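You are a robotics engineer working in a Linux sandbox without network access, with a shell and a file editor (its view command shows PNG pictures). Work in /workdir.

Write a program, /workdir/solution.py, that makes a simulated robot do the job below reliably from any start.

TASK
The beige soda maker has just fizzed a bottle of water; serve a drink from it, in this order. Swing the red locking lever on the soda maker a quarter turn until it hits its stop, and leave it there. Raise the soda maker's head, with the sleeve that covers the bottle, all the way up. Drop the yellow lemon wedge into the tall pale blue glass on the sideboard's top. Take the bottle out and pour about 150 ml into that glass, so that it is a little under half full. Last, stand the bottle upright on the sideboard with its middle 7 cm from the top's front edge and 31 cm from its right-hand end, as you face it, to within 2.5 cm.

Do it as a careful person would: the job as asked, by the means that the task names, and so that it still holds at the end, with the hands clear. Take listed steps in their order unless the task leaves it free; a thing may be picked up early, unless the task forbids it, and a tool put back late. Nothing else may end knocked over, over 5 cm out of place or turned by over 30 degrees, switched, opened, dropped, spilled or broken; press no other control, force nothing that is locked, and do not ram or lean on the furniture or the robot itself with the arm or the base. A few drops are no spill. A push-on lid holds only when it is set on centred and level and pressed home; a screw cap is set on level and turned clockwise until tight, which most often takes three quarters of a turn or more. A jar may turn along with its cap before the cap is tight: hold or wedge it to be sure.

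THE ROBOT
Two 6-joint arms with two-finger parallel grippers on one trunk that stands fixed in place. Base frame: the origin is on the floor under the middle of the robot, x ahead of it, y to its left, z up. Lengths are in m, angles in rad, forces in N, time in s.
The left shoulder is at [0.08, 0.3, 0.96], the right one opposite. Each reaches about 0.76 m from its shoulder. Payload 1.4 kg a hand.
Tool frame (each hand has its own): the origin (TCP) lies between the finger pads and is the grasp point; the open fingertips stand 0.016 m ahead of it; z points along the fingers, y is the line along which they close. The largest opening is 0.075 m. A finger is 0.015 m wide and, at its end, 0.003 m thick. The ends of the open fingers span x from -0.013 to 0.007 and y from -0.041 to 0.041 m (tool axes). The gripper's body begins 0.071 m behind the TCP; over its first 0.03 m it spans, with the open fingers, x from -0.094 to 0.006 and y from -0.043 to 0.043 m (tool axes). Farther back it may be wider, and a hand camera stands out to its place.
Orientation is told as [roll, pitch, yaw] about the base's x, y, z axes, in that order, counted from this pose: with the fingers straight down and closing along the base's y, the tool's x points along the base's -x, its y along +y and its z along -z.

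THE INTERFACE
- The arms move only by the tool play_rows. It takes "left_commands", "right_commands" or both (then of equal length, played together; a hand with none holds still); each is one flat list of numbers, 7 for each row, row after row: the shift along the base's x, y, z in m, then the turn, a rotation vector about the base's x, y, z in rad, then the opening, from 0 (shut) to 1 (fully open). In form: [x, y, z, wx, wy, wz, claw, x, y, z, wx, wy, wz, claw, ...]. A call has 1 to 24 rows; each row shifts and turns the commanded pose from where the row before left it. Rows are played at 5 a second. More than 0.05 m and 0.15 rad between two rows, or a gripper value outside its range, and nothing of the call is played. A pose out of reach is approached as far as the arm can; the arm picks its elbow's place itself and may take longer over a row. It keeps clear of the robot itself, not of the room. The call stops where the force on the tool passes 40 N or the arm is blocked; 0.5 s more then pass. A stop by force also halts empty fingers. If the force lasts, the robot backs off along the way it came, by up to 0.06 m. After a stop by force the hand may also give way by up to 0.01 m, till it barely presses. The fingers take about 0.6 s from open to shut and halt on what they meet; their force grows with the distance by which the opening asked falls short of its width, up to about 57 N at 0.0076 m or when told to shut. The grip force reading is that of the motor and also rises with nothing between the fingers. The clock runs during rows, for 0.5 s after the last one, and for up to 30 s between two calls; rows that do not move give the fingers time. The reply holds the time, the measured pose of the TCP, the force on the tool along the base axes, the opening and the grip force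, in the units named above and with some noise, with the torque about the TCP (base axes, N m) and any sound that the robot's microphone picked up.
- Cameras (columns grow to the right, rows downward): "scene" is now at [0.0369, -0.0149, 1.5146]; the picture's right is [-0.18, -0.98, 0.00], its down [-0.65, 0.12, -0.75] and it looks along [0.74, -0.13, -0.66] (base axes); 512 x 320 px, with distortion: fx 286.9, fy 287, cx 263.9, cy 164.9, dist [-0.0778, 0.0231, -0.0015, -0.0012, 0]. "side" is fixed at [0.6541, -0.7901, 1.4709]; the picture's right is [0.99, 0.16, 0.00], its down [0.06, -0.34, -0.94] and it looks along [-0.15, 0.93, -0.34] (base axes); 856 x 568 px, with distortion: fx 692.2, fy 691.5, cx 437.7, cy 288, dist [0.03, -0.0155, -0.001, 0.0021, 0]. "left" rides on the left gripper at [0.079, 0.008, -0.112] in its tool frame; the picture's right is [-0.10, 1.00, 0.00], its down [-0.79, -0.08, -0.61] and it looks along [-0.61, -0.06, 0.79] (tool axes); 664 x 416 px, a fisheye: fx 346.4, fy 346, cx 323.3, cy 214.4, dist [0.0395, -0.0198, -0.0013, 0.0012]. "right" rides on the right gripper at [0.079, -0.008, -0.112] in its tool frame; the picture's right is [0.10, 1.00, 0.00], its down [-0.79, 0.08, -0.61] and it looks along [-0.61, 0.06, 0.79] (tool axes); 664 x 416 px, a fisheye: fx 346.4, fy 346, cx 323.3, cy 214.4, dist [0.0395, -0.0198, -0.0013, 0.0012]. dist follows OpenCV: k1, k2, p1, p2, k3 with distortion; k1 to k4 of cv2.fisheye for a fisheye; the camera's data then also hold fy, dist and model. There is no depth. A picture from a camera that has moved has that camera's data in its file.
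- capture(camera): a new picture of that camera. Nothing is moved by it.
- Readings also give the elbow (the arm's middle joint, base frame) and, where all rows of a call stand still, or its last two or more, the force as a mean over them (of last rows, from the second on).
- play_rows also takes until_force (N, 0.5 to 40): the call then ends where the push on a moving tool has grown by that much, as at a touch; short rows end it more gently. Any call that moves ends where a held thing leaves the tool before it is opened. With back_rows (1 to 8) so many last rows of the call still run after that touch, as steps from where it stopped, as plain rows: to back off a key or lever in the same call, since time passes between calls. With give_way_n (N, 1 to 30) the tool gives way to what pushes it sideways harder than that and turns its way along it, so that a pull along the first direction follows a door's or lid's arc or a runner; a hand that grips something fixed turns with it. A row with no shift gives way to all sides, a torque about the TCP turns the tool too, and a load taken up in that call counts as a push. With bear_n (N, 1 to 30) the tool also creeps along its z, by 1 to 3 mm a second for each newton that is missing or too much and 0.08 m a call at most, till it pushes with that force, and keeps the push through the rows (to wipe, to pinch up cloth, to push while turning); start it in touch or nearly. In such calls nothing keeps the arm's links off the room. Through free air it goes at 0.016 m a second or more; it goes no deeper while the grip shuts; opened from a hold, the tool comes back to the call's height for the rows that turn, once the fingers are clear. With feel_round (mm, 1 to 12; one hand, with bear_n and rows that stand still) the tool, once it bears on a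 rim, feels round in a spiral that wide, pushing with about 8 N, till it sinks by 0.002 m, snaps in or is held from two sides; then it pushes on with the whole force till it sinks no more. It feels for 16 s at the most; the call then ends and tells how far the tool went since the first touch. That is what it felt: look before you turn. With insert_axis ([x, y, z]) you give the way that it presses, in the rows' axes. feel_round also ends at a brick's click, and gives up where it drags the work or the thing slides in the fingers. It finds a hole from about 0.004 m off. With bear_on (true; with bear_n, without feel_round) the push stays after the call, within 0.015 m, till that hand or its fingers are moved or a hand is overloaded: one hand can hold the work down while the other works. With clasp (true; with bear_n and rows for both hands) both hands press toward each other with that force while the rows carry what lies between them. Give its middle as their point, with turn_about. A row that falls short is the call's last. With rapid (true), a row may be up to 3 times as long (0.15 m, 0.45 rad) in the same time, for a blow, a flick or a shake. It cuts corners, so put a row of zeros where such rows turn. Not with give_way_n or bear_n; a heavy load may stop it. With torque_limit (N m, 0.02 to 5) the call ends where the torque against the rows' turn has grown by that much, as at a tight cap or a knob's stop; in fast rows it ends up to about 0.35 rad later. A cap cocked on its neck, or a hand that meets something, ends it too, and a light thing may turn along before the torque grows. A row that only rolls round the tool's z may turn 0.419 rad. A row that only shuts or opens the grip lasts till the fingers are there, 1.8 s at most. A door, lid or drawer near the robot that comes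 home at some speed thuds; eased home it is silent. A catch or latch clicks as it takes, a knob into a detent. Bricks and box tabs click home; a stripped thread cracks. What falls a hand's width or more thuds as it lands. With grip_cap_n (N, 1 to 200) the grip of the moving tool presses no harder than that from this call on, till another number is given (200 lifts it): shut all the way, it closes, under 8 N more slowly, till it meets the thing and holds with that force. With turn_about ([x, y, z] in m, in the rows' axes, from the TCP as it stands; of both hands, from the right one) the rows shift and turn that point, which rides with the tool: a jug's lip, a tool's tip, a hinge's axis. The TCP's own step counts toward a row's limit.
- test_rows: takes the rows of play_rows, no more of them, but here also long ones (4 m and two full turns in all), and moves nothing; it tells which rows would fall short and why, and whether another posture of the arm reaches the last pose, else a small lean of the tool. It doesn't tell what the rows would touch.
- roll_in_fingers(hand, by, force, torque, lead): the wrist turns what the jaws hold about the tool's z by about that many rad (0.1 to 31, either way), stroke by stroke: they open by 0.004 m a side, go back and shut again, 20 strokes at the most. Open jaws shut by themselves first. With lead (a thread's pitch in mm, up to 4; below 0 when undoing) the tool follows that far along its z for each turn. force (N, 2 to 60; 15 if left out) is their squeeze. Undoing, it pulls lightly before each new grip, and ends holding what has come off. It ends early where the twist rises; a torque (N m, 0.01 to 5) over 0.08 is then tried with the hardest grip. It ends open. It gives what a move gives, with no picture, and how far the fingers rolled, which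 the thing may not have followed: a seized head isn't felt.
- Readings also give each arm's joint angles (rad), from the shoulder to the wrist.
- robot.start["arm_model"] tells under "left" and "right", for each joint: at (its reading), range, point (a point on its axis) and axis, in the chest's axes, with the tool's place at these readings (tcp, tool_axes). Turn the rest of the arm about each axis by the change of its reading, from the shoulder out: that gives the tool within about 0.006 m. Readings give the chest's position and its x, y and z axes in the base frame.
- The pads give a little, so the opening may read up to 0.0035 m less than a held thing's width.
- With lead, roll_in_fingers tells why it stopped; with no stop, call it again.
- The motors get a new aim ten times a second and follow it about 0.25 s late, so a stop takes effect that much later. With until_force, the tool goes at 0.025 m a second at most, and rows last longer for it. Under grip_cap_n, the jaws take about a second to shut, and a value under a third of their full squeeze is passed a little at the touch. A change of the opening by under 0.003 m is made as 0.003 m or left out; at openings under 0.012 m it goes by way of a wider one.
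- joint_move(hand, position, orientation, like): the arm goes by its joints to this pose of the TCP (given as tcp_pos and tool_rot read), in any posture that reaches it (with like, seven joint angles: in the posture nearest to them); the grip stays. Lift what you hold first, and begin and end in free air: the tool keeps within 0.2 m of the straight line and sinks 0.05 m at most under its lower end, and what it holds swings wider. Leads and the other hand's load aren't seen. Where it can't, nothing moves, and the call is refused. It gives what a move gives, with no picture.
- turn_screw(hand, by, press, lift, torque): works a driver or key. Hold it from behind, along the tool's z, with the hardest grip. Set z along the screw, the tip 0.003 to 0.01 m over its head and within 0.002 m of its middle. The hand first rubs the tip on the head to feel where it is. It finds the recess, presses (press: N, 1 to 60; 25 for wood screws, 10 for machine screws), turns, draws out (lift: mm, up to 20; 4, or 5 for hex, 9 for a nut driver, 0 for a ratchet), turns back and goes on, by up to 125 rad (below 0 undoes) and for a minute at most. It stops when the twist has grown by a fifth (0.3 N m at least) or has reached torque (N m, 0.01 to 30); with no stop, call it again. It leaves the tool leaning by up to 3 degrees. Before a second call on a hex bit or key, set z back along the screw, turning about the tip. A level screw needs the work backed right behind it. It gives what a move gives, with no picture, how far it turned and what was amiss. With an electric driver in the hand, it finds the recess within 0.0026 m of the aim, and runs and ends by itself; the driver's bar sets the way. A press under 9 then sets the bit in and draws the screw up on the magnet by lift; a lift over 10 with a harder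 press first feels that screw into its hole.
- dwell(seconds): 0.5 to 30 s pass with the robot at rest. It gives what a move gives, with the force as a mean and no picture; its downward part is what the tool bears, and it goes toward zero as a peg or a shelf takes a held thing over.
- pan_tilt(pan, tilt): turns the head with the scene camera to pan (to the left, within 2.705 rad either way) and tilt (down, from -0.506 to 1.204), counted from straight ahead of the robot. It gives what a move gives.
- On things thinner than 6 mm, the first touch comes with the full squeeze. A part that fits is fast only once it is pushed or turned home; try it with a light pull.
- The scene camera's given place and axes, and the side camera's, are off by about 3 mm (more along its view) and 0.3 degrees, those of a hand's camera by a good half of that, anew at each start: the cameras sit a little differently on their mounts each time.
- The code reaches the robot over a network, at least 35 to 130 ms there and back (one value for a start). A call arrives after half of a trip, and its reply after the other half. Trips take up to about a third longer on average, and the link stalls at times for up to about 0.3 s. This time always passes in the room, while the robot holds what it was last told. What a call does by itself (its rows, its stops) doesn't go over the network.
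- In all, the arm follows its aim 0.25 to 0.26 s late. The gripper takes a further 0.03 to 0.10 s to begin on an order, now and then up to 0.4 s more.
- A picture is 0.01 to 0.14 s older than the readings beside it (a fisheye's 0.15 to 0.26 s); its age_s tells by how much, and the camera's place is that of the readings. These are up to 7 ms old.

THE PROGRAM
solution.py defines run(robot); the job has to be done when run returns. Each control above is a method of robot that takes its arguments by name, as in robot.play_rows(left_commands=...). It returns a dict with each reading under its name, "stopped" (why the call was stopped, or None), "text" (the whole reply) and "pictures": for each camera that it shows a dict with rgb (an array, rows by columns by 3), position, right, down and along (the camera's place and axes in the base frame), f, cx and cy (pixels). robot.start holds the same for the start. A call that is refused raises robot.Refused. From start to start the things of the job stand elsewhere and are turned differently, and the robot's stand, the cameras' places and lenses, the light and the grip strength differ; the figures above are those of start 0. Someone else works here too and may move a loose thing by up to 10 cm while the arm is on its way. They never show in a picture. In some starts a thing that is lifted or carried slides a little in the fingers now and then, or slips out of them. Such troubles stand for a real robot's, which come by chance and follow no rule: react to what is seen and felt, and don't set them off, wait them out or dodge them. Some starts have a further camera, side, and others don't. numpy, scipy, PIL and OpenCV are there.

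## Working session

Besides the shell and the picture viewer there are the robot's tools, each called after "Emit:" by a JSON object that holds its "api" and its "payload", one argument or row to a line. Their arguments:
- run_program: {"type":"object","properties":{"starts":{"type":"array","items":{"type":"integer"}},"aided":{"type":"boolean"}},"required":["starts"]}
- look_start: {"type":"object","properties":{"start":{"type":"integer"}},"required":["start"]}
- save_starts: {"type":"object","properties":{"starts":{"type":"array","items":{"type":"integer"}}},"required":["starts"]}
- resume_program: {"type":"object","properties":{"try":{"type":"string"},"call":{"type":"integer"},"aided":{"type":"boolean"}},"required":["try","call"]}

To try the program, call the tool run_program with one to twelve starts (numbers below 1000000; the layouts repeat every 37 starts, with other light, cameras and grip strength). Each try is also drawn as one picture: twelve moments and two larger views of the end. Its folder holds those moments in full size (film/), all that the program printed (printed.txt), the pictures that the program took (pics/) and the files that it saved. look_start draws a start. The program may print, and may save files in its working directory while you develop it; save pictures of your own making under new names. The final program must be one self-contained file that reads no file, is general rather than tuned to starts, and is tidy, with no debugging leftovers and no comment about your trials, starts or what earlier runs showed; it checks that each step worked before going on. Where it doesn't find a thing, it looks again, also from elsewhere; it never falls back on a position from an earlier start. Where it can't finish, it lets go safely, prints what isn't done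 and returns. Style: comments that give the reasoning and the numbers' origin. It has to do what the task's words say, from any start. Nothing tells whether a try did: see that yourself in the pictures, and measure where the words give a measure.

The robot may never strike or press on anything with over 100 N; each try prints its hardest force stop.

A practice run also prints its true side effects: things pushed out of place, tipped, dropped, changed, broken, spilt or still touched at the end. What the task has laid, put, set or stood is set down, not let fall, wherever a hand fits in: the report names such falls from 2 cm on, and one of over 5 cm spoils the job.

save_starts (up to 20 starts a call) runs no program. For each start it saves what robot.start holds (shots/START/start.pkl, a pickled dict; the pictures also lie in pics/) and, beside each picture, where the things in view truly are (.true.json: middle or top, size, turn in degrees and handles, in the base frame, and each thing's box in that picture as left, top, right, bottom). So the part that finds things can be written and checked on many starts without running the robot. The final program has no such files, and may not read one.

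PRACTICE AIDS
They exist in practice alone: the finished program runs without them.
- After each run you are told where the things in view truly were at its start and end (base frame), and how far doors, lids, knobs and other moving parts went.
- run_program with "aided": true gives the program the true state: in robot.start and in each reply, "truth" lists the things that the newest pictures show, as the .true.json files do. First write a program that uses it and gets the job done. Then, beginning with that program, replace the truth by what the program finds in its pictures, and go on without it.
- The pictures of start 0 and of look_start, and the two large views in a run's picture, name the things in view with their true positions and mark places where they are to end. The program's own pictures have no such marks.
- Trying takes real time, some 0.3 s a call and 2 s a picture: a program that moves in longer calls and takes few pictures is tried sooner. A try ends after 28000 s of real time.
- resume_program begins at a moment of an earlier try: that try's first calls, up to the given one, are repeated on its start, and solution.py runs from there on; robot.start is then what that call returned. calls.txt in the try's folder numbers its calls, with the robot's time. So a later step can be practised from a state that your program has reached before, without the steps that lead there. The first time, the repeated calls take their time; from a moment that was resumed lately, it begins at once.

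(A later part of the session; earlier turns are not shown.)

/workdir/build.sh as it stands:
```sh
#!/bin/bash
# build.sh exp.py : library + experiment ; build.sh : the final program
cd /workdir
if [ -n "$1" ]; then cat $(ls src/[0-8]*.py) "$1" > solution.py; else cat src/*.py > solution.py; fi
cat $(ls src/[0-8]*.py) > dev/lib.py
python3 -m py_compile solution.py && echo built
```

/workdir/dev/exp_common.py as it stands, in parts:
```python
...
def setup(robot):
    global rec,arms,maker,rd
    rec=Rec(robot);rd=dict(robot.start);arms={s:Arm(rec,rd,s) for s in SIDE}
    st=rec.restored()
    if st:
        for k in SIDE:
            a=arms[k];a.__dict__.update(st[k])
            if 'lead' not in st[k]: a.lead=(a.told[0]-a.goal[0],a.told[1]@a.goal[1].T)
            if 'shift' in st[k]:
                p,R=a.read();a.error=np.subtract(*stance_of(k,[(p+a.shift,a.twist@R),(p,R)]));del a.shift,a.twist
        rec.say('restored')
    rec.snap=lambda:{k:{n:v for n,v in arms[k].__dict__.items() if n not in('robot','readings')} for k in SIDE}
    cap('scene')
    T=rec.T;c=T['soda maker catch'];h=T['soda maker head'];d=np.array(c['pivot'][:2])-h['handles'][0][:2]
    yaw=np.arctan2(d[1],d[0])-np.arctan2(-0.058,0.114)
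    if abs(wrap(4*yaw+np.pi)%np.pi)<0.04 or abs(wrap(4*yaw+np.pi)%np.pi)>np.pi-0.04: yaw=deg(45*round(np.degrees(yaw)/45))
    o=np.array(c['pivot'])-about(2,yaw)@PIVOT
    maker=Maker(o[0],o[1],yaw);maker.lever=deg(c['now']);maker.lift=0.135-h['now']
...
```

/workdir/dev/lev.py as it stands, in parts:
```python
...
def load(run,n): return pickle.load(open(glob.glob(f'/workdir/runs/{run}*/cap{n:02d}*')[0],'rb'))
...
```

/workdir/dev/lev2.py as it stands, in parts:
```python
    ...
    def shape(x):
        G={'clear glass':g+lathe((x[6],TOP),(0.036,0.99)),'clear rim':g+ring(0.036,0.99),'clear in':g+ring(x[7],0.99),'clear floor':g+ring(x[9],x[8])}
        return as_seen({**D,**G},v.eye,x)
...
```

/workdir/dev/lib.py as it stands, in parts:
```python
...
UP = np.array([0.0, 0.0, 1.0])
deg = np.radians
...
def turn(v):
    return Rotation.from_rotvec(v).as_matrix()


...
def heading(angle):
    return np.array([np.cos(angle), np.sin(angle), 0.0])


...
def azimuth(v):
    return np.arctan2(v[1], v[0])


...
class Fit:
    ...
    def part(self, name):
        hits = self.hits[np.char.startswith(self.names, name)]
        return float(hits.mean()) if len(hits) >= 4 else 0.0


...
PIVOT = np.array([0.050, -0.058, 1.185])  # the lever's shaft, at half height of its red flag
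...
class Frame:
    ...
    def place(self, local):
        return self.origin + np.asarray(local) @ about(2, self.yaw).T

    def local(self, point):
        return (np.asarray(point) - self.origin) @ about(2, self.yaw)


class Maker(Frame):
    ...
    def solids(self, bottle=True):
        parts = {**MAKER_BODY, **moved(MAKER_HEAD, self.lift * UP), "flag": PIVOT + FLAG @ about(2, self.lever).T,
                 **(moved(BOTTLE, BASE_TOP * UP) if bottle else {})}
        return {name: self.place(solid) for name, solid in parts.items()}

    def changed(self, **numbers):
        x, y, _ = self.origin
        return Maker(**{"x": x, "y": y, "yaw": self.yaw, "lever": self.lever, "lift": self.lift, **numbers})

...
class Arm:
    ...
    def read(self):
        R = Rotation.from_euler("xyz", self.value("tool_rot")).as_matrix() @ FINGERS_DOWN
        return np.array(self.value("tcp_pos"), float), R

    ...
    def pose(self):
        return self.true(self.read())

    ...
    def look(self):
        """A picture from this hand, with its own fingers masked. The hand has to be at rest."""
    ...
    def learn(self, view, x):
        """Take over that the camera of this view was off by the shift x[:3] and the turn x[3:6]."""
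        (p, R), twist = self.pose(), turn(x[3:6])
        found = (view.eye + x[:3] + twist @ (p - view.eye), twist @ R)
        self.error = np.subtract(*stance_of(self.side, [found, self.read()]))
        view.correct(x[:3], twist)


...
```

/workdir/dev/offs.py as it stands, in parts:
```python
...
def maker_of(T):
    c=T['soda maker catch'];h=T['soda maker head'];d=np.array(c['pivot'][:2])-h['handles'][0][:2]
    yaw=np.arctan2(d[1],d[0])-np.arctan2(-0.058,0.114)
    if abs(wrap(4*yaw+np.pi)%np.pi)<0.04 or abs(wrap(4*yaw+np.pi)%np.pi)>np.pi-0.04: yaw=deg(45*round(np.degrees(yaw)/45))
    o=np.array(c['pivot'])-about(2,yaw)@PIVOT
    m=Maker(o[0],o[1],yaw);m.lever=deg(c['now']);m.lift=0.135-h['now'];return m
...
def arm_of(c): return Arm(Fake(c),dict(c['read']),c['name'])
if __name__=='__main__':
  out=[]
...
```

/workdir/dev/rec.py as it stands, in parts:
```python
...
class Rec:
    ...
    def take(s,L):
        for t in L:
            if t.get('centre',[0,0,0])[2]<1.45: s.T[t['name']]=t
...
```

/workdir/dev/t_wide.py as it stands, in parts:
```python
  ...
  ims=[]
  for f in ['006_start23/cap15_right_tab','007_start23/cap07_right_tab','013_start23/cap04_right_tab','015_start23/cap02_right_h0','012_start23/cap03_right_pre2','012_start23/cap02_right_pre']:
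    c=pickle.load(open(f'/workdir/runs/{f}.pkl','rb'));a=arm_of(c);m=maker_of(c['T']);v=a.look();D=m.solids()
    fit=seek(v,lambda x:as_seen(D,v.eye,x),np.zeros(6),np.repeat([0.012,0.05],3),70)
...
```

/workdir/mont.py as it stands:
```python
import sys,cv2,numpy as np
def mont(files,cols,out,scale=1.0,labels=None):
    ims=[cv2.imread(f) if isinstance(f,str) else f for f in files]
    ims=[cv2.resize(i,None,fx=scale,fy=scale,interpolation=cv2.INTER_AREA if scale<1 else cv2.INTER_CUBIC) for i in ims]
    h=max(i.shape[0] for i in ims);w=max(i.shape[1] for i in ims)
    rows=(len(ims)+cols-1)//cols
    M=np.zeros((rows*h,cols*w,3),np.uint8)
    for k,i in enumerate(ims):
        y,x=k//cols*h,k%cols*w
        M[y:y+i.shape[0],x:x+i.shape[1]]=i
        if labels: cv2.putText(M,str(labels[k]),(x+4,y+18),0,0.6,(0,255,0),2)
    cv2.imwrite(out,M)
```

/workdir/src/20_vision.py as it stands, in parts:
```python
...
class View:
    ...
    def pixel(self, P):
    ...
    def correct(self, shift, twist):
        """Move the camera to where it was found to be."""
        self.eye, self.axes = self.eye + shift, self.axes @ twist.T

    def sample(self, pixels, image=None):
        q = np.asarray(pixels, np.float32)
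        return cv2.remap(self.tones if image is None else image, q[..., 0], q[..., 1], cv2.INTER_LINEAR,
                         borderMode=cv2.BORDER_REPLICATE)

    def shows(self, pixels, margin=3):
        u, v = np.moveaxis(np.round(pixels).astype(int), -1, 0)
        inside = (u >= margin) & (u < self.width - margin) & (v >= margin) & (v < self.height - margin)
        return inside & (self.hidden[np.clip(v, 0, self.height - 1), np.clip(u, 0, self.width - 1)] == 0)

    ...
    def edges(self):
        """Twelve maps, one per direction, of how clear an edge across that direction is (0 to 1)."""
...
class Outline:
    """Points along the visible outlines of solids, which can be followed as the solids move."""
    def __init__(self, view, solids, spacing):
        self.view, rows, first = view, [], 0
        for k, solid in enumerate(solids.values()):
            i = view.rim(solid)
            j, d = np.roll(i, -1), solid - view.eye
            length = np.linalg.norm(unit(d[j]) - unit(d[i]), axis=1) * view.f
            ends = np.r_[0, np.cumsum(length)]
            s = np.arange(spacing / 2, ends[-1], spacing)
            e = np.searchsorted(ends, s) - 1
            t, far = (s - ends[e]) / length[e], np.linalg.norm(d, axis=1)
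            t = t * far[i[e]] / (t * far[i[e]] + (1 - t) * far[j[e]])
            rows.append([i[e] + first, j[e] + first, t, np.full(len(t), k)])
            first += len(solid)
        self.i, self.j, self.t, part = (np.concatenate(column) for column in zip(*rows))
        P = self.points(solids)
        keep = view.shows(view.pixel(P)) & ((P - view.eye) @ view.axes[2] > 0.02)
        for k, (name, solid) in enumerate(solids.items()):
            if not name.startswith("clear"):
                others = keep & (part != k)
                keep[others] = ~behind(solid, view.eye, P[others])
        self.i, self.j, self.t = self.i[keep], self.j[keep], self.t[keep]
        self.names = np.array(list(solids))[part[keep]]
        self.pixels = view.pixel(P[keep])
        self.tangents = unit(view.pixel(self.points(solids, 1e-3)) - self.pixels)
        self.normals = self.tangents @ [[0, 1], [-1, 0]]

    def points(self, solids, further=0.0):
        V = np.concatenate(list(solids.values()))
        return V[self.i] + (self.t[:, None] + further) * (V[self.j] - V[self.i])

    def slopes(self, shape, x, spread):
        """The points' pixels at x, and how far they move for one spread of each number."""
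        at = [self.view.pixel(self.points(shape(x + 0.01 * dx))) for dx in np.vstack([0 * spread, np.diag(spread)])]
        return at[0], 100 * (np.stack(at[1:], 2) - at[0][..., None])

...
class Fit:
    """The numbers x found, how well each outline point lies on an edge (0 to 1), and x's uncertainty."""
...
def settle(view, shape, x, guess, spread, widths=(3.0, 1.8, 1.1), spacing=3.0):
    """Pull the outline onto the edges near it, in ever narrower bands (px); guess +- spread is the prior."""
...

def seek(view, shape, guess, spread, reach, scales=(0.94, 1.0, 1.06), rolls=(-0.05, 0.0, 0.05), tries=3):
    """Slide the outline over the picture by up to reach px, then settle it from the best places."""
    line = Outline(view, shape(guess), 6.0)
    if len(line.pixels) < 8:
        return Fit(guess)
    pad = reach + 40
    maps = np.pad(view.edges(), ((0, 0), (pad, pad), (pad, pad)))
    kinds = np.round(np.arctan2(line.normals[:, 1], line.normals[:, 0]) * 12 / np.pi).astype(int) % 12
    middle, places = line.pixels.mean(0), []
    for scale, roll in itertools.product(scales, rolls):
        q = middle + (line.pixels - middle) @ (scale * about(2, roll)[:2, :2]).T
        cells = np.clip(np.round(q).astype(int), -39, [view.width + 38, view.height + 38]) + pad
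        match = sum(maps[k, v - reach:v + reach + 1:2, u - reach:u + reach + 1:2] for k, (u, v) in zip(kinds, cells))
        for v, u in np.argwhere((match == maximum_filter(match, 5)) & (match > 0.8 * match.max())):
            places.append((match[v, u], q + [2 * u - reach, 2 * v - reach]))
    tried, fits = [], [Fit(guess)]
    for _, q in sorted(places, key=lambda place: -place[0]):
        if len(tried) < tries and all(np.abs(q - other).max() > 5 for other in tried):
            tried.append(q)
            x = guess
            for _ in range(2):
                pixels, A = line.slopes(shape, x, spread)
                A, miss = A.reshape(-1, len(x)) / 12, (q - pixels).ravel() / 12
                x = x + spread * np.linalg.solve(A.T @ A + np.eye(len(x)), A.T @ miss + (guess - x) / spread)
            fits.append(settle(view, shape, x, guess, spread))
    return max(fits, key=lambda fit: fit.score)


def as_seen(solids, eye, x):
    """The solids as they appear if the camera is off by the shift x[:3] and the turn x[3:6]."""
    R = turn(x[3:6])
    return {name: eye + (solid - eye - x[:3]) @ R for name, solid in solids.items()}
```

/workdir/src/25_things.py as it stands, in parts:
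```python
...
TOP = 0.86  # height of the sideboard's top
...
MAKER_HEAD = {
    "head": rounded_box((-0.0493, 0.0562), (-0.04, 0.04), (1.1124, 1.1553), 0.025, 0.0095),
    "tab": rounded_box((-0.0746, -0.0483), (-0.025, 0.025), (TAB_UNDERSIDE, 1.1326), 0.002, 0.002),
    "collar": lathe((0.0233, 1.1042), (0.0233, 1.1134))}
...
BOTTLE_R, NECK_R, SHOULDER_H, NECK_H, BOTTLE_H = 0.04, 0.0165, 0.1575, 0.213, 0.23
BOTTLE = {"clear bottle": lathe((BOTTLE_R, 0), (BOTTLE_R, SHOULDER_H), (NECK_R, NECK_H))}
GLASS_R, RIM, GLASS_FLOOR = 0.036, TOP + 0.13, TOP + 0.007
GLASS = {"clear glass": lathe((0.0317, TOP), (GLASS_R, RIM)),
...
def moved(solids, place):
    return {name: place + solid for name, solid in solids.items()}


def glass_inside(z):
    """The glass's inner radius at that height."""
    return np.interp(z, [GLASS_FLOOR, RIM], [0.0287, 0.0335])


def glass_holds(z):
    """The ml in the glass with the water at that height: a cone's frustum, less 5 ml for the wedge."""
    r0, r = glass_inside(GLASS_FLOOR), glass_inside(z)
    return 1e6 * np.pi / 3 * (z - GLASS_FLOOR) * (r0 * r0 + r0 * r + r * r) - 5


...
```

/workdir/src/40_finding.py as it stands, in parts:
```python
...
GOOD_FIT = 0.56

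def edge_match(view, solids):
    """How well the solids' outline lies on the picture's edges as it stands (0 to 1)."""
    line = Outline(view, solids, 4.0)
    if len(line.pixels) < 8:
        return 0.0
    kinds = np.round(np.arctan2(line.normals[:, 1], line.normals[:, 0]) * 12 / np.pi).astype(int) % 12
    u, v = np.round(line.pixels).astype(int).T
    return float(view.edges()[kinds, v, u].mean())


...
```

View /workdir/v/a.png

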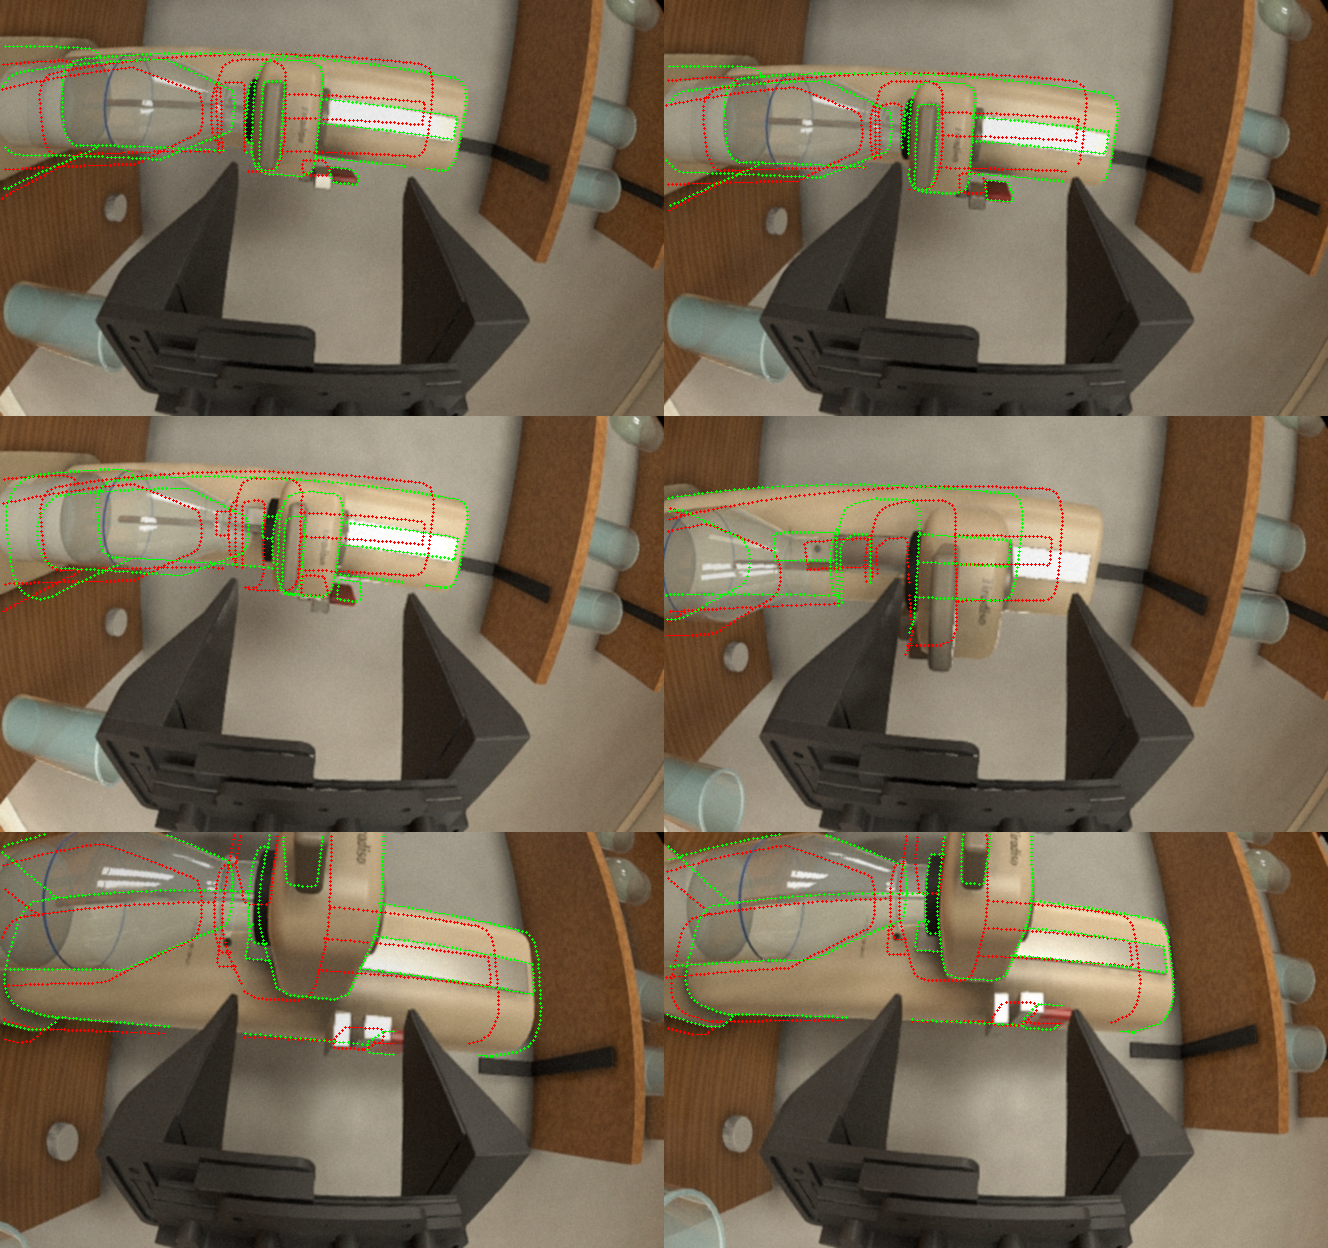

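```bash
cd /workdir; python3 - <<'E'
import re
s=open('src/20_vision.py').read()
old=s[s.index('def seek('):s.index('def as_seen(')]
new='''def seek(view, shape, guesses, spread, reach, tries=4):
    """Slide the outline of each guess over the picture by up to reach px, and settle it from the best places.

    The first guess is the likeliest, and the middle of the prior."""
    line = Outline(view, shape(guesses[0]), 7.0)
    if len(line.pixels) < 8:
        return Fit(guesses[0])
    pad = reach + 40
    maps = np.pad(view.edges(), ((0, 0), (pad, pad), (pad, pad)))
    kinds = np.round(np.arctan2(line.normals[:, 1], line.normals[:, 0]) * 12 / np.pi).astype(int) % 12
    places = []
    for x in guesses:
        q = view.pixel(line.points(shape(x)))
        cells = np.clip(np.round(q).astype(int), -39, [view.width + 38, view.height + 38]) + pad
        match = sum(maps[k, v - reach:v + reach + 1:2, u - reach:u + reach + 1:2] for k, (u, v) in zip(kinds, cells))
        for v, u in np.argwhere((match == maximum_filter(match, 5)) & (match > 0.8 * match.max())):
            places.append((match[v, u], x, q + [2 * u - reach, 2 * v - reach]))
    tried, fits = [], [Fit(guesses[0])]
    for _, x, q in sorted(places, key=lambda place: -place[0]):
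        if len(tried) < tries and all(np.abs(q - other).mean() > 2.5 for other in tried):
            tried.append(q)
            for _ in range(2):
                pixels, A = line.slopes(shape, x, spread)
                A, miss = A.reshape(-1, len(x)) / 6, (q - pixels).ravel() / 6
                x = x + spread * np.linalg.solve(A.T @ A + np.eye(len(x)), A.T @ miss + (guesses[0] - x) / spread)
            fits.append(settle(view, shape, x, guesses[0], spread))
    return max(fits, key=lambda fit: fit.score)


'''
s=s.replace(old,new)
s+='''

def camera_error(view, solids, shift, twist):
    """Fit how far the camera is off, which may be by about that shift and turn.

    Sliding the outline stands in for two of the turns. The third turn and the shifts are tried in ever finer steps."""
    spread, best = np.repeat([shift, twist], 3), Fit(np.zeros(6))
    steps = np.array([np.r_[shift * np.array(s[:3]), twist * s[3] * view.axes[2]]
                      for s in itertools.product((0, -1, 1), repeat=4)])
    for share in (1.3, 0.45):
        reach = int(2 * share * view.f * twist) + 8
        fit = seek(view, lambda x: as_seen(solids, view.eye, x), best.x + share * steps, spread, reach)
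        best = max(best, fit, key=lambda fit: fit.score)
    return best
'''
open('src/20_vision.py','w').write(s)
E
./build.sh dev/exp_common.py
cat > dev/t_wide2.py <<'E'
from offs import *
import time
from multiprocessing import Pool
cv2.setNumThreads(1)
def job(f):
    c=pickle.load(open(f,'rb'))
    if 'soda maker head' not in c['T'] or 'soda maker catch' not in c['T']: return
    a=arm_of(c);m=maker_of(c['T']);v=a.look();D=m.solids(int(f.split('/')[-2][:3])<21);t=time.time()
    if len(Outline(v,D,3.0).pixels)<150: return
    fit=camera_error(v,D,0.012,0.05);t=time.time()-t
    rng=np.random.default_rng(0);out=[]
    v.correct(fit.x[:3],turn(fit.x[3:]));p0=a.pose()
    for k in range(3):
        x=rng.normal(size=6)*np.repeat([0.012,0.045],3);w=a.look();w.correct(fit.x[:3],turn(fit.x[3:]));w.correct(x[:3],turn(x[3:]))
        g=camera_error(w,D,0.012,0.05);w.correct(g.x[:3],turn(g.x[3:]))
        out.append((round(g.score,2),round(1000*np.linalg.norm((w.eye+0.14*w.axes[2])-(v.eye+0.14*v.axes[2])))))
    return f[14:17],f.split('/')[-1][3:-4].ljust(18),round(fit.score,2),len(fit.hits),round(t,1),out
if __name__=='__main__':
    F=sorted(glob.glob('/workdir/runs/0*/cap*_right_*.pkl')+glob.glob('/workdir/runs/0*/cap*_left_*.pkl'))
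    F=[f for f in F if f[14:17] in('004','005','006','007','012','013','015','016','020','034')]
    with Pool(2) as p:
        for r in p.imap(job,F):
            if r: print(*r,flush=True)
E
cd dev; OMP_NUM_THREADS=1 timeout 570 python3 t_wide2.py | sed 's/np.float64//g'
```

```text
built
004 01_left_           0.75 399 1.1 [(0.75, 0), (0.75, 1), (0.75, 1)]
004 02_left_           0.73 461 1.2 [(0.74, 0), (0.74, 0), (0.74, 0)]
004 03_left_           0.84 325 0.9 [(0.84, 0), (0.84, 0), (0.84, 0)]
004 04_left_           0.76 362 0.9 [(0.76, 0), (0.76, 0), (0.76, 0)]
004 05_left_           0.82 341 0.8 [(0.82, 0), (0.82, 0), (0.82, 0)]
004 06_left_           0.7 539 1.1 [(0.7, 0), (0.7, 0), (0.7, 0)]
004 07_left_           0.55 417 0.7 [(0.55, 0), (0.55, 0), (0.55, 0)]
004 09_right_          0.79 359 0.7 [(0.79, 1), (0.79, 0), (0.79, 0)]
004 10_right_          0.83 374 0.9 [(0.83, 0), (0.84, 0), (0.83, 0)]
004 11_right_          0.8 464 1.1 [(0.79, 0), (0.8, 0), (0.79, 1)]
004 12_right_          0.65 378 1.2 [(0.65, 1), (0.65, 0), (0.65, 0)]
005 02_right_pre       0.76 523 1.4 [(0.76, 0), (0.76, 0), (0.76, 0)]
005 03_right_near      0.71 549 1.6 [(0.71, 0), (0.71, 0), (0.71, 0)]
005 04_right_th0       0.71 552 1.4 [(0.71, 0), (0.71, 0), (0.71, 0)]
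005 07_right_th30      0.72 556 1.1 [(0.72, 0), (0.72, 0), (0.72, 0)]
005 10_right_th60      0.74 509 0.9 [(0.74, 0), (0.74, 0), (0.74, 0)]
005 13_right_th90      0.72 484 1.3 [(0.72, 0), (0.72, 0), (0.69, 2)]
005 15_right_after     0.75 512 1.1 [(0.74, 0), (0.74, 0), (0.74, 1)]
005 16_right_after     0.74 517 1.4 [(0.75, 0), (0.75, 0), (0.74, 0)]
005 17_right_tab       0.7 826 1.4 [(0.7, 0), (0.7, 0), (0.7, 0)]
005 29_right_up        0.67 853 1.4 [(0.67, 0), (0.67, 0), (0.67, 0)]
006 02_right_pre       0.75 514 1.0 [(0.75, 0), (0.75, 0), (0.75, 0)]
006 03_right_near      0.74 437 1.3 [(0.74, 0), (0.74, 0), (0.73, 0)]
006 14_right_after     0.76 331 1.1 [(0.76, 0), (0.77, 0), (0.76, 0)]
006 15_right_tab       0.7 833 1.7 [(0.7, 0), (0.7, 0), (0.7, 0)]
006 22_right_top       0.67 907 1.8 [(0.67, 0), (0.67, 1), (0.67, 0)]
006 24_right_up        0.76 520 1.5 [(0.76, 0), (0.76, 0), (0.76, 0)]
007 06_right_after     0.74 361 1.3 [(0.76, 1), (0.74, 0), (0.74, 0)]
007 07_right_tab       0.7 790 1.2 [(0.7, 0), (0.7, 0), (0.7, 0)]
007 13_right_top       0.68 811 1.5 [(0.68, 0), (0.68, 0), (0.68, 0)]
007 15_right_up        0.68 818 1.6 [(0.69, 0), (0.68, 0), (0.68, 0)]
012 02_right_pre       0.63 826 1.0 [(0.63, 0), (0.63, 0), (0.63, 0)]
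012 03_right_pre2      0.63 833 1.8 [(0.63, 0), (0.63, 0), (0.63, 0)]
012 05_right_in        0.59 864 1.1 [(0.59, 0), (0.59, 0), (0.57, 2)]
012 12_right_F26       0.63 822 1.3 [(0.63, 0), (0.63, 0), (0.63, 0)]
013 04_right_tab       0.68 835 1.8 [(0.68, 0), (0.68, 1), (0.68, 0)]
015 02_right_h0        0.67 744 1.3 [(0.68, 0), (0.67, 0), (0.67, 0)]
015 04_right_h         0.66 632 1.4 [(0.65, 0), (0.66, 0), (0.65, 0)]
015 06_right_h         0.68 604 1.1 [(0.68, 0), (0.68, 0), (0.68, 0)]
015 08_right_h         0.68 581 1.4 [(0.68, 0), (0.68, 0), (0.68, 0)]
015 10_right_h         0.68 534 1.0 [(0.68, 0), (0.68, 0), (0.68, 0)]
015 12_right_h         0.69 526 1.2 [(0.69, 0), (0.69, 0), (0.69, 0)]
015 13_right_out       0.71 618 1.4 [(0.71, 0), (0.71, 0), (0.7, 0)]
016 02_right_r0        0.69 612 1.8 [(0.7, 0), (0.7, 0), (0.69, 0)]
016 03_left_hover      0.57 413 1.2 [(0.57, 0), (0.57, 1), (0.57, 0)]
016 05_left_low        0.45 304 1.2 [(0.53, 29), (0.46, 4), (0.48, 20)]
016 06_left_down       0.56 229 0.9 [(0.56, 1), (0.57, 0), (0.56, 0)]
016 08_left_shut       0.47 282 1.0 [(0.46, 1), (0.47, 2), (0.49, 17)]
016 09_left_up         0.46 342 1.1 [(0.47, 1), (0.47, 1), (0.47, 1)]
020 02_left_s0         0.67 394 1.1 [(0.67, 0), (0.68, 0), (0.67, 0)]
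020 03_left_short      0.54 425 1.1 [(0.55, 28), (0.52, 8), (0.54, 12)]
020 11_right_b10       0.69 477 1.2 [(0.7, 0), (0.69, 0), (0.69, 0)]
020 12_right_b5        0.7 506 1.3 [(0.7, 0), (0.7, 0), (0.7, 0)]
020 13_right_b0        0.66 506 0.9 [(0.66, 0), (0.66, 0), (0.65, 0)]
034 02_right_shut      0.7 276 1.0 [(0.7, 0), (0.7, 0), (0.7, 0)]
034 03_right_r72       0.6 352 1.0 [(0.6, 1), (0.6, 0), (0.6, 1)]
034 04_right_r79       0.65 410 1.2 [(0.65, 0), (0.65, 0), (0.65, 0)]
034 05_right_r83       0.66 456 1.6 [(0.66, 0), (0.66, 0), (0.66, 0)]
034 06_right_r86       0.65 475 1.4 [(0.65, 0), (0.65, 0), (0.65, 0)]
034 07_right_r88       0.66 484 1.3 [(0.66, 0), (0.66, 0), (0.66, 0)]
034 08_right_r89.5     0.68 488 1.1 [(0.68, 0), (0.68, 1), (0.68, 0)]
034 09_right_r90.5     0.68 488 1.3 [(0.68, 0), (0.68, 0), (0.67, 0)]
034 10_right_h0        0.69 488 1.1 [(0.69, 0), (0.68, 0), (0.69, 0)]
034 11_right_h1        0.67 490 1.2 [(0.68, 0), (0.67, 1), (0.67, 0)]
034 13_right_h2        0.69 491 1.2 [(0.68, 0), (0.69, 0), (0.68, 0)]
034 14_right_b78       0.64 458 0.9 [(0.65, 0), (0.64, 0), (0.65, 0)]
034 15_right_b78       0.64 442 0.9 [(0.63, 0), (0.64, 0), (0.63, 0)]
034 18_right_over      0.71 410 0.9 [(0.71, 0), (0.71, 3), (0.71, 2)]
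034 21_right_low       0.7 390 1.0 [(0.7, 0), (0.7, 0), (0.71, 0)]
034 22_right_down      0.76 372 0.9 [(0.76, 0), (0.76, 0), (0.76, 0)]
034 23_right_open      0.74 258 0.8 [(0.74, 1), (0.74, 1), (0.74, 0)]
034 24_right_off       0.8 304 0.7 [(0.79, 1), (0.8, 3), (0.8, 2)]
```

```bash
cd /workdir; cat > dev/t_read.py <<'E'
from offs import *
from mont import mont
import time
ims=[]
for f in ['004_start0/cap03_left_','004_start0/cap05_left_','004_start0/cap10_right_','004_start0/cap11_right_','005_start23/cap02_right_pre','005_start23/cap07_right_th30','005_start23/cap10_right_th60','005_start23/cap15_right_after','006_start23/cap14_right_after','007_start23/cap06_right_after','007_start23/cap07_right_tab','015_start23/cap13_right_out']:
    c=pickle.load(open(f'/workdir/runs/{f}.pkl','rb'));a=arm_of(c);m=maker_of(c['T']);v=a.look()
    D={k:s for k,s in m.solids().items() if k!='flag'}
    fit=camera_error(v,D,0.012,0.05);a.learn(v,fit.x)
    g=np.r_[np.zeros(6),m.lever];f3=settle(v,lambda x:as_seen(m.changed(lever=x[6]).solids(),v.eye,x),g,g,np.r_[np.repeat([0.003,0.015],3),0.2])
    print(f,round(fit.score,2),np.degrees([m.lever,f3.x[6],f3.error[6]]),f3.part('flag'),m.local(v.eye)*1000)
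    q=v.pixel(m.place(PIVOT)).astype(int);x0,y0=np.clip(q-45,0,[664-90,416-90]);im=cv2.resize(v.rgb[y0:y0+90,x0:x0+90,::-1],None,fx=4,fy=4,interpolation=cv2.INTER_CUBIC)
    L=Outline(v,m.solids(),2.0)
    for u in L.pixels: cv2.circle(im,tuple(int(x) for x in (u-[x0,y0])*4+1.5),1,(0,255,0),-1)
    ims.append(im)
mont(ims,4,'/workdir/v/a.png',1)
E
cd dev; timeout 550 python3 t_read.py
```

```text
004_start0/cap03_left_ 0.83 [ 0.  -2.1  3. ] 0.8950738962165892 [-214.    45.7 1125.1]
004_start0/cap05_left_ 0.82 [ 0.  -4.2  4. ] 0.9075693306016699 [-229.1   52.2 1202.4]
004_start0/cap10_right_ 0.83 [ 0.  -2.   1.4] 0.7757525132762132 [-124.9 -240.5 1132.1]
004_start0/cap11_right_ 0.79 [ 0.  -2.8  2.2] 0.8520393857626468 [-183.7 -244.6 1171.6]
005_start23/cap02_right_pre 0.72 [0.  1.3 4.8] 0.9369379785295027 [-149.5 -103.6 1168.1]
005_start23/cap07_right_th30 0.71 [31.6 44.8  2. ] 0.8978531679740942 [ -99.2  -71.4 1181. ]
005_start23/cap10_right_th60 0.73 [63.6 62.7  0.9] 0.8248910825531308 [ -89.2  -68.  1179.4]
005_start23/cap15_right_after 0.71 [77.3 77.5  0.7] 0.9169790992273522 [-128.6  -80.2 1173.1]
006_start23/cap14_right_after 0.72 [83.8 84.   0.7] 0.8767125623488962 [-130.4 -107.5 1208.5]
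007_start23/cap06_right_after 0.7 [90.  90.   0.6] 0.7703780102242287 [-118.   -96.2 1190.6]
007_start23/cap07_right_tab 0.7 [90.  87.1  1.6] 0.7316133352044454 [-269.4   38.2 1152.4]
015_start23/cap13_right_out 0.71 [90.  86.6  3.6] 0.6629049038997563 [-300.8   41.4 1277. ]
```

View /workdir/v/a.png

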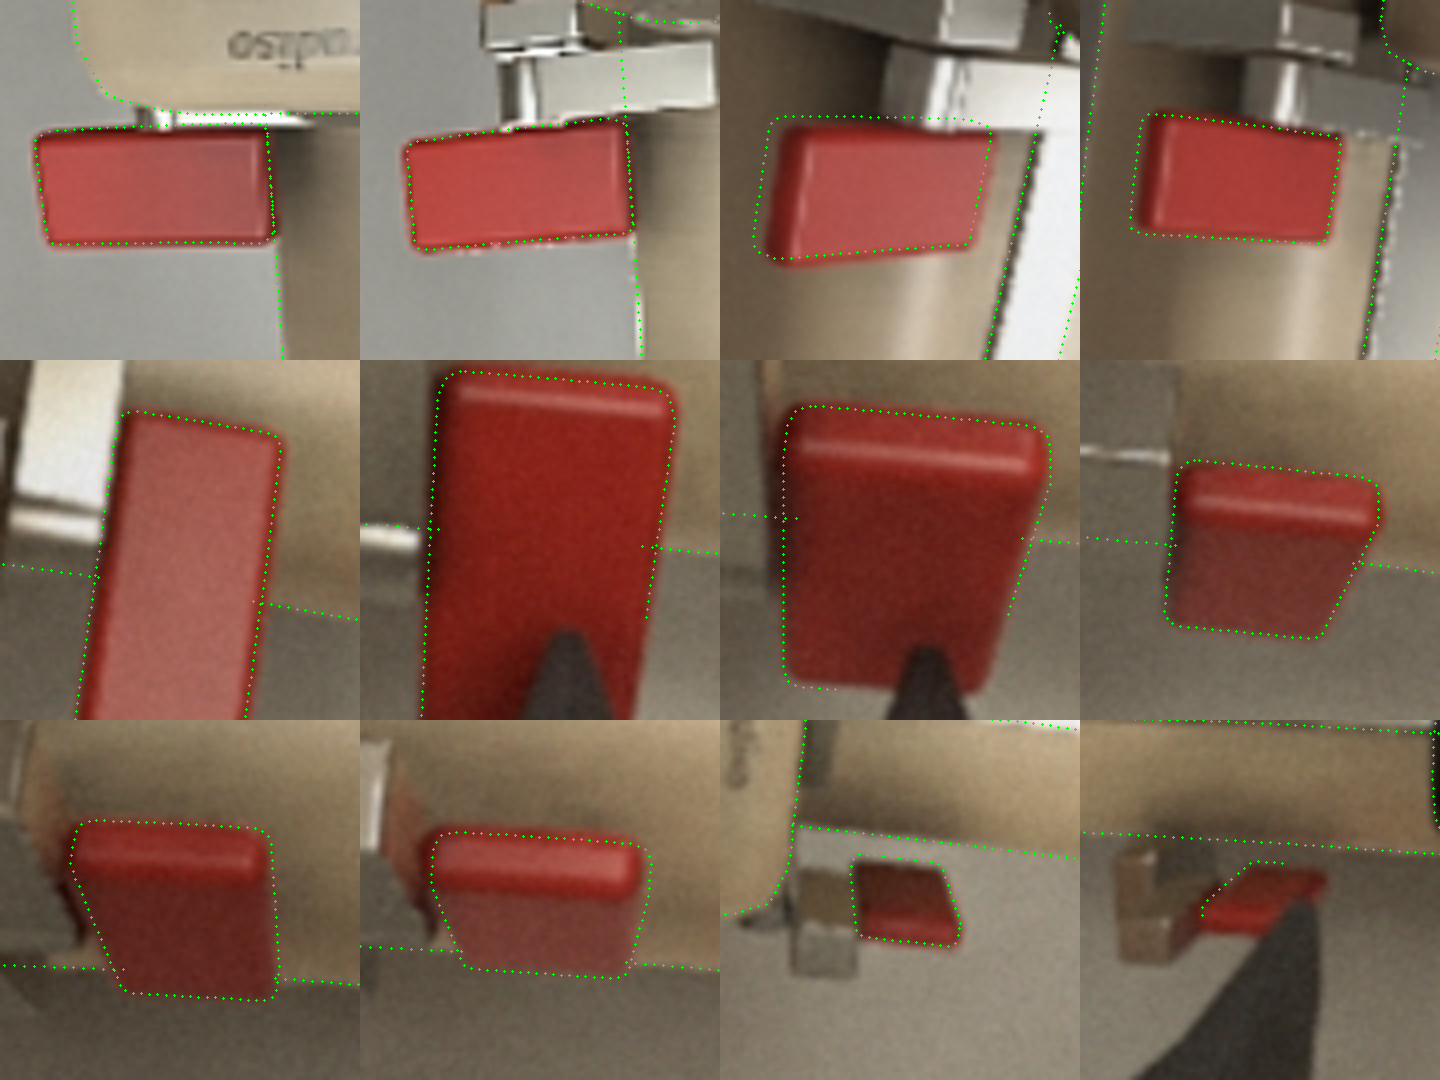

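```bash
cd /workdir; sed -i 's/GLASS_R, RIM, GLASS_FLOOR = 0.036, TOP + 0.13, TOP + 0.007/GLASS_R, RIM, GLASS_FLOOR = 0.036, TOP + 0.13, TOP + 0.008/' src/25_things.py
python3 - <<'E'
s=open('/workdir/src/40_finding.py').read()
s=s.replace('''def edge_match(view, solids):
    """How well the solids' outline lies on the picture's edges as it stands (0 to 1)."""
    line = Outline(view, solids, 4.0)
    if len(line.pixels) < 8:
        return 0.0
    kinds = np.round(np.arctan2(line.normals[:, 1], line.normals[:, 0]) * 12 / np.pi).astype(int) % 12
    u, v = np.round(line.pixels).astype(int).T
    return float(view.edges()[kinds, v, u].mean())
''','''def edge_match(view, solids, parts=None):
    """How well the outline of the solids, or of some of them, lies on the picture's edges as it stands (0 to 1)."""
    line = Outline(view, solids, 3.0)
    u, v = np.round(line.pixels).astype(int).T
    match = view.edges()[line.kinds, v, u][np.isin(line.names, list(parts or solids))]
    return float(match.sum() / (len(match) + 8))
''')
s+='''

# The maker's moving parts: their solids, and the values that they may take.
MOVING = {"lever": (["flag"], deg(np.arange(0, 91, 3))), "lift": (list(MAKER_HEAD), np.arange(0, 0.136, 0.003))}


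def fit_moving(view, maker, name, shift, twist):
    """Fit the camera's error by the maker's other parts, then also its lever or lift as a seventh number."""
    parts, values = MOVING[name]

    def shape(x):
        return as_seen(maker.changed(**{name: x[6]}).solids(), view.eye, x)

    error = camera_error(view, {k: solid for k, solid in maker.solids().items() if k not in parts}, shift, twist).x
    match = np.array([edge_match(view, shape(np.r_[error, value]), parts) for value in values])
    peaks = sorted(np.nonzero(match == maximum_filter(match, 3))[0], key=lambda k: -match[k])[:3]
    spread = np.r_[np.repeat([shift, twist], 3) / 2, 3 * values[1]]
    fits = [settle(view, shape, np.r_[error, values[k]], np.r_[error, values[k]], spread) for k in peaks]
    return max(fits, key=lambda fit: fit.score + fit.part(parts[0]))


def find_again(view, solids, foot, within):
    """The foot of a round thing that stood about there, or None."""
    reach = int(within * view.f / np.linalg.norm(foot + 0.1 * UP - view.eye)) + 4
    steps = within / 2 * np.array(list(itertools.product((0, -1, 1), repeat=2)))
    fit = seek(view, lambda x: moved(solids, np.r_[x, foot[2]]), foot[:2] + steps, np.full(2, within), reach)
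    return np.r_[fit.x, foot[2]] if fit.score > GOOD_FIT else None


def unrolled(view, axis, radii, heights):
    """The brightness on a round wall, by height and by angle from its point nearest the camera; those angles."""
    angles = deg(np.arange(-180, 180, 3))
    around = np.array([heading(azimuth(view.eye - axis) + angle) for angle in angles])
    pixels = view.pixel(axis * [1, 1, 0] + np.multiply.outer(radii + 0 * heights, around) + heights[:, None, None] * UP)
    return np.where(view.shows(pixels), view.sample(pixels)[..., 0], np.nan), np.abs(angles)


def bottle_holds(view, foot):
    """The ml in the standing bottle, or None. It looks some 9% brighter below the water's line than above it."""
    heights = foot[2] + np.arange(0.03, SHOULDER_H, 0.001)
    wall, angles = unrolled(view, foot, BOTTLE_R - 0.001, heights)
    step = np.nan_to_num(np.clip(wall[:-8] - wall[8:], -0.1, 0.1))[:, angles < deg(55)].mean(1)
    peak = (step > 0.7 * step.max()) & (np.abs(np.arange(len(step)) - step.argmax()) < 10)
    if step.max() < 0.06:
        return None
    return 1e6 * np.pi * (BOTTLE_R - 0.001) ** 2 * (heights[4:-4][peak].mean() - foot[2] - 0.002)


def water_in(view, glass):
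    """The ml in the glass, or None. The water's edge is a dark line on both walls, with brighter water under it.

    The wedge hides it below 0.035 m. Edges seen through the empty glass score under 0.02, water over 0.026."""
    heights = np.arange(TOP + 0.025, RIM - 0.02, 0.0005)
    wall, angles = unrolled(view, glass, glass_inside(heights), heights)
    wall = gaussian_filter(wall, (1.6, 1.5), mode=("nearest", "wrap"))
    under, at, over = wall[:-14], wall[7:-7], wall[14:]
    step = np.nan_to_num(np.clip(under - at, -0.04, 0.04))
    line = np.nan_to_num(np.clip(np.minimum(under, over) - at, -0.03, 0.03))
    far = line[:, angles > deg(115)].mean(1)  # seen through the water, the far line lies 1 to 3 mm lower
    score = (step + line)[:, angles < deg(55)].mean(1) + np.max([np.roll(far, k) for k in (2, 4, 6)], 0)
    score[heights[7:-7] < TOP + 0.035] = 0
    return glass_holds(heights[7:-7][score.argmax()]) if score.max() > 0.023 else None
'''
open('/workdir/src/40_finding.py','w').write(s)
s=open('/workdir/src/20_vision.py').read()
s=s.replace('''        self.normals = self.tangents @ [[0, 1], [-1, 0]]
''','''        self.normals = self.tangents @ [[0, 1], [-1, 0]]
        self.kinds = np.round(np.arctan2(self.normals[:, 1], self.normals[:, 0]) * 12 / np.pi).astype(int) % 12
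''')
s=s.replace('''    kinds = np.round(np.arctan2(line.normals[:, 1], line.normals[:, 0]) * 12 / np.pi).astype(int) % 12
    places = []''','''    places = []''')
s=s.replace('''        match = sum(maps[k, v - reach:v + reach + 1:2, u - reach:u + reach + 1:2] for k, (u, v) in zip(kinds, cells))''','''        match = sum(maps[k, v - reach:v + reach + 1:2, u - reach:u + reach + 1:2]
                    for k, (u, v) in zip(line.kinds, cells))''')
open('/workdir/src/20_vision.py','w').write(s)
E
./build.sh dev/exp_common.py
cat > dev/t_read.py <<'E'
from offs import *
import time
from multiprocessing import Pool
cv2.setNumThreads(1)
def job(f):
    c=pickle.load(open(f,'rb'))
    if 'soda maker head' not in c['T'] or 'soda maker catch' not in c['T']: return
    a=arm_of(c);m=maker_of(c['T']);v=a.look();t=time.time()
    if len(Outline(v,m.solids(),3.0).pixels)<150: return
    f1=fit_moving(v,m,'lever',0.012,0.05);t=time.time()-t;f2=fit_moving(v,m,'lift',0.012,0.05)
    return f[14:17],f.split('/')[-1][3:-4].ljust(18),'lever',round(np.degrees(m.lever)),round(np.degrees(f1.x[6])),round(f1.score,2),round(f1.part('flag'),2),'| lift',round(m.lift*1000),round(f2.x[6]*1000),round(f2.score,2),round(f2.part('head'),2),round(t,1)
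if __name__=='__main__':
    F=sorted(glob.glob('/workdir/runs/0*/cap*_right_*.pkl')+glob.glob('/workdir/runs/0*/cap*_left_*.pkl'))
    F=[f for f in F if f[14:17] in('004','005','006','007','012','013','015')]
    with Pool(2) as p:
        for r in p.imap(job,F):
            if r: print(*r,flush=True)
E
cd dev; OMP_NUM_THREADS=1 timeout 550 python3 t_read.py 2>&1 | tail -50
```

```text
built
004 01_left_           lever 0 17 0.75 0.65 | lift 0 1 0.73 0.73 1.0
004 02_left_           lever 0 -3 0.73 0.75 | lift 0 1 0.73 0.79 2.0
004 03_left_           lever 0 -2 0.84 0.9 | lift 0 -1 0.85 0.71 0.9
004 04_left_           lever 0 3 0.77 0.73 | lift 0 120 0.48 0.28 1.6
004 05_left_           lever 0 -4 0.83 0.91 | lift 0 -1 0.82 0.67 1.2
004 06_left_           lever 0 -1 0.7 0.88 | lift 0 0 0.69 0.75 1.9
004 07_left_           lever 0 0 0.55 0.0 | lift 0 0 0.55 0.0 2.0
004 09_right_          lever 0 -2 0.79 0.86 | lift 0 0 0.79 0.78 1.0
004 10_right_          lever 0 -1 0.83 0.86 | lift 0 -1 0.83 0.89 1.8
004 11_right_          lever 0 -2 0.8 0.87 | lift 0 0 0.8 0.76 1.1
004 12_right_          lever 0 0 0.65 0.0 | lift 0 77 0.65 0.0 0.9
005 02_right_pre       lever 0 2 0.76 0.94 | lift 0 0 0.76 0.44 2.0
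005 03_right_near      lever 0 15 0.71 0.75 | lift 0 3 0.72 0.54 1.4
005 04_right_th0       lever 1 10 0.71 0.76 | lift 0 3 0.74 0.58 2.0
005 07_right_th30      lever 32 45 0.74 0.89 | lift 0 1 0.72 0.6 1.5
005 10_right_th60      lever 64 63 0.74 0.84 | lift 0 0 0.74 0.61 1.7
005 13_right_th90      lever 75 75 0.71 0.82 | lift 0 0 0.72 0.63 2.1
005 15_right_after     lever 77 77 0.74 0.92 | lift 0 0 0.74 0.46 1.5
005 16_right_after     lever 77 77 0.74 0.92 | lift 0 0 0.74 0.44 2.1
005 17_right_tab       lever 77 75 0.7 0.64 | lift 0 -1 0.7 0.62 2.0
005 29_right_up        lever 77 57 0.67 0.79 | lift 0 0 0.67 0.51 2.5
006 02_right_pre       lever 77 78 0.75 0.93 | lift 0 0 0.75 0.46 1.4
006 03_right_near      lever 77 77 0.73 0.8 | lift 0 0 0.73 0.36 1.3
006 14_right_after     lever 84 84 0.76 0.89 | lift 0 1 0.79 0.65 1.3
006 15_right_tab       lever 84 81 0.7 0.66 | lift 0 -1 0.7 0.64 1.9
006 22_right_top       lever 84 81 0.67 0.76 | lift 0 -2 0.67 0.48 2.7
006 24_right_up        lever 84 82 0.76 0.65 | lift 0 -1 0.76 0.65 1.5
007 06_right_after     lever 90 90 0.71 0.8 | lift 0 0 0.73 0.59 0.9
007 07_right_tab       lever 90 87 0.7 0.73 | lift 0 -1 0.7 0.67 1.9
007 13_right_top       lever 90 87 0.68 0.72 | lift 0 -1 0.69 0.6 1.6
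007 15_right_up        lever 90 87 0.69 0.6 | lift 0 -1 0.69 0.7 1.7
012 02_right_pre       lever 90 89 0.63 0.62 | lift 0 1 0.63 0.64 2.1
012 03_right_pre2      lever 90 89 0.63 0.46 | lift 0 0 0.63 0.6 1.7
012 05_right_in        lever 90 84 0.59 0.56 | lift 0 4 0.56 0.58 2.3
012 12_right_F26       lever 90 84 0.64 0.35 | lift 18 18 0.63 0.54 2.0
013 04_right_tab       lever 90 87 0.68 0.69 | lift 15 14 0.68 0.63 2.0
015 02_right_h0        lever 90 25 0.67 0.61 | lift 58 57 0.68 0.65 1.6
015 04_right_h         lever 90 0 0.66 0.0 | lift 135 135 0.45 0.22 1.4
015 06_right_h         lever 90 3 0.68 0.0 | lift 135 115 0.47 0.32 1.2
015 08_right_h         lever 90 26 0.67 0.17 | lift 135 136 0.68 0.57 1.3
015 10_right_h         lever 90 86 0.68 0.95 | lift 135 134 0.68 0.6 1.4
015 12_right_h         lever 90 63 0.69 0.48 | lift 135 134 0.69 0.62 1.1
015 13_right_out       lever 90 86 0.71 0.65 | lift 135 133 0.71 0.73 1.7
```

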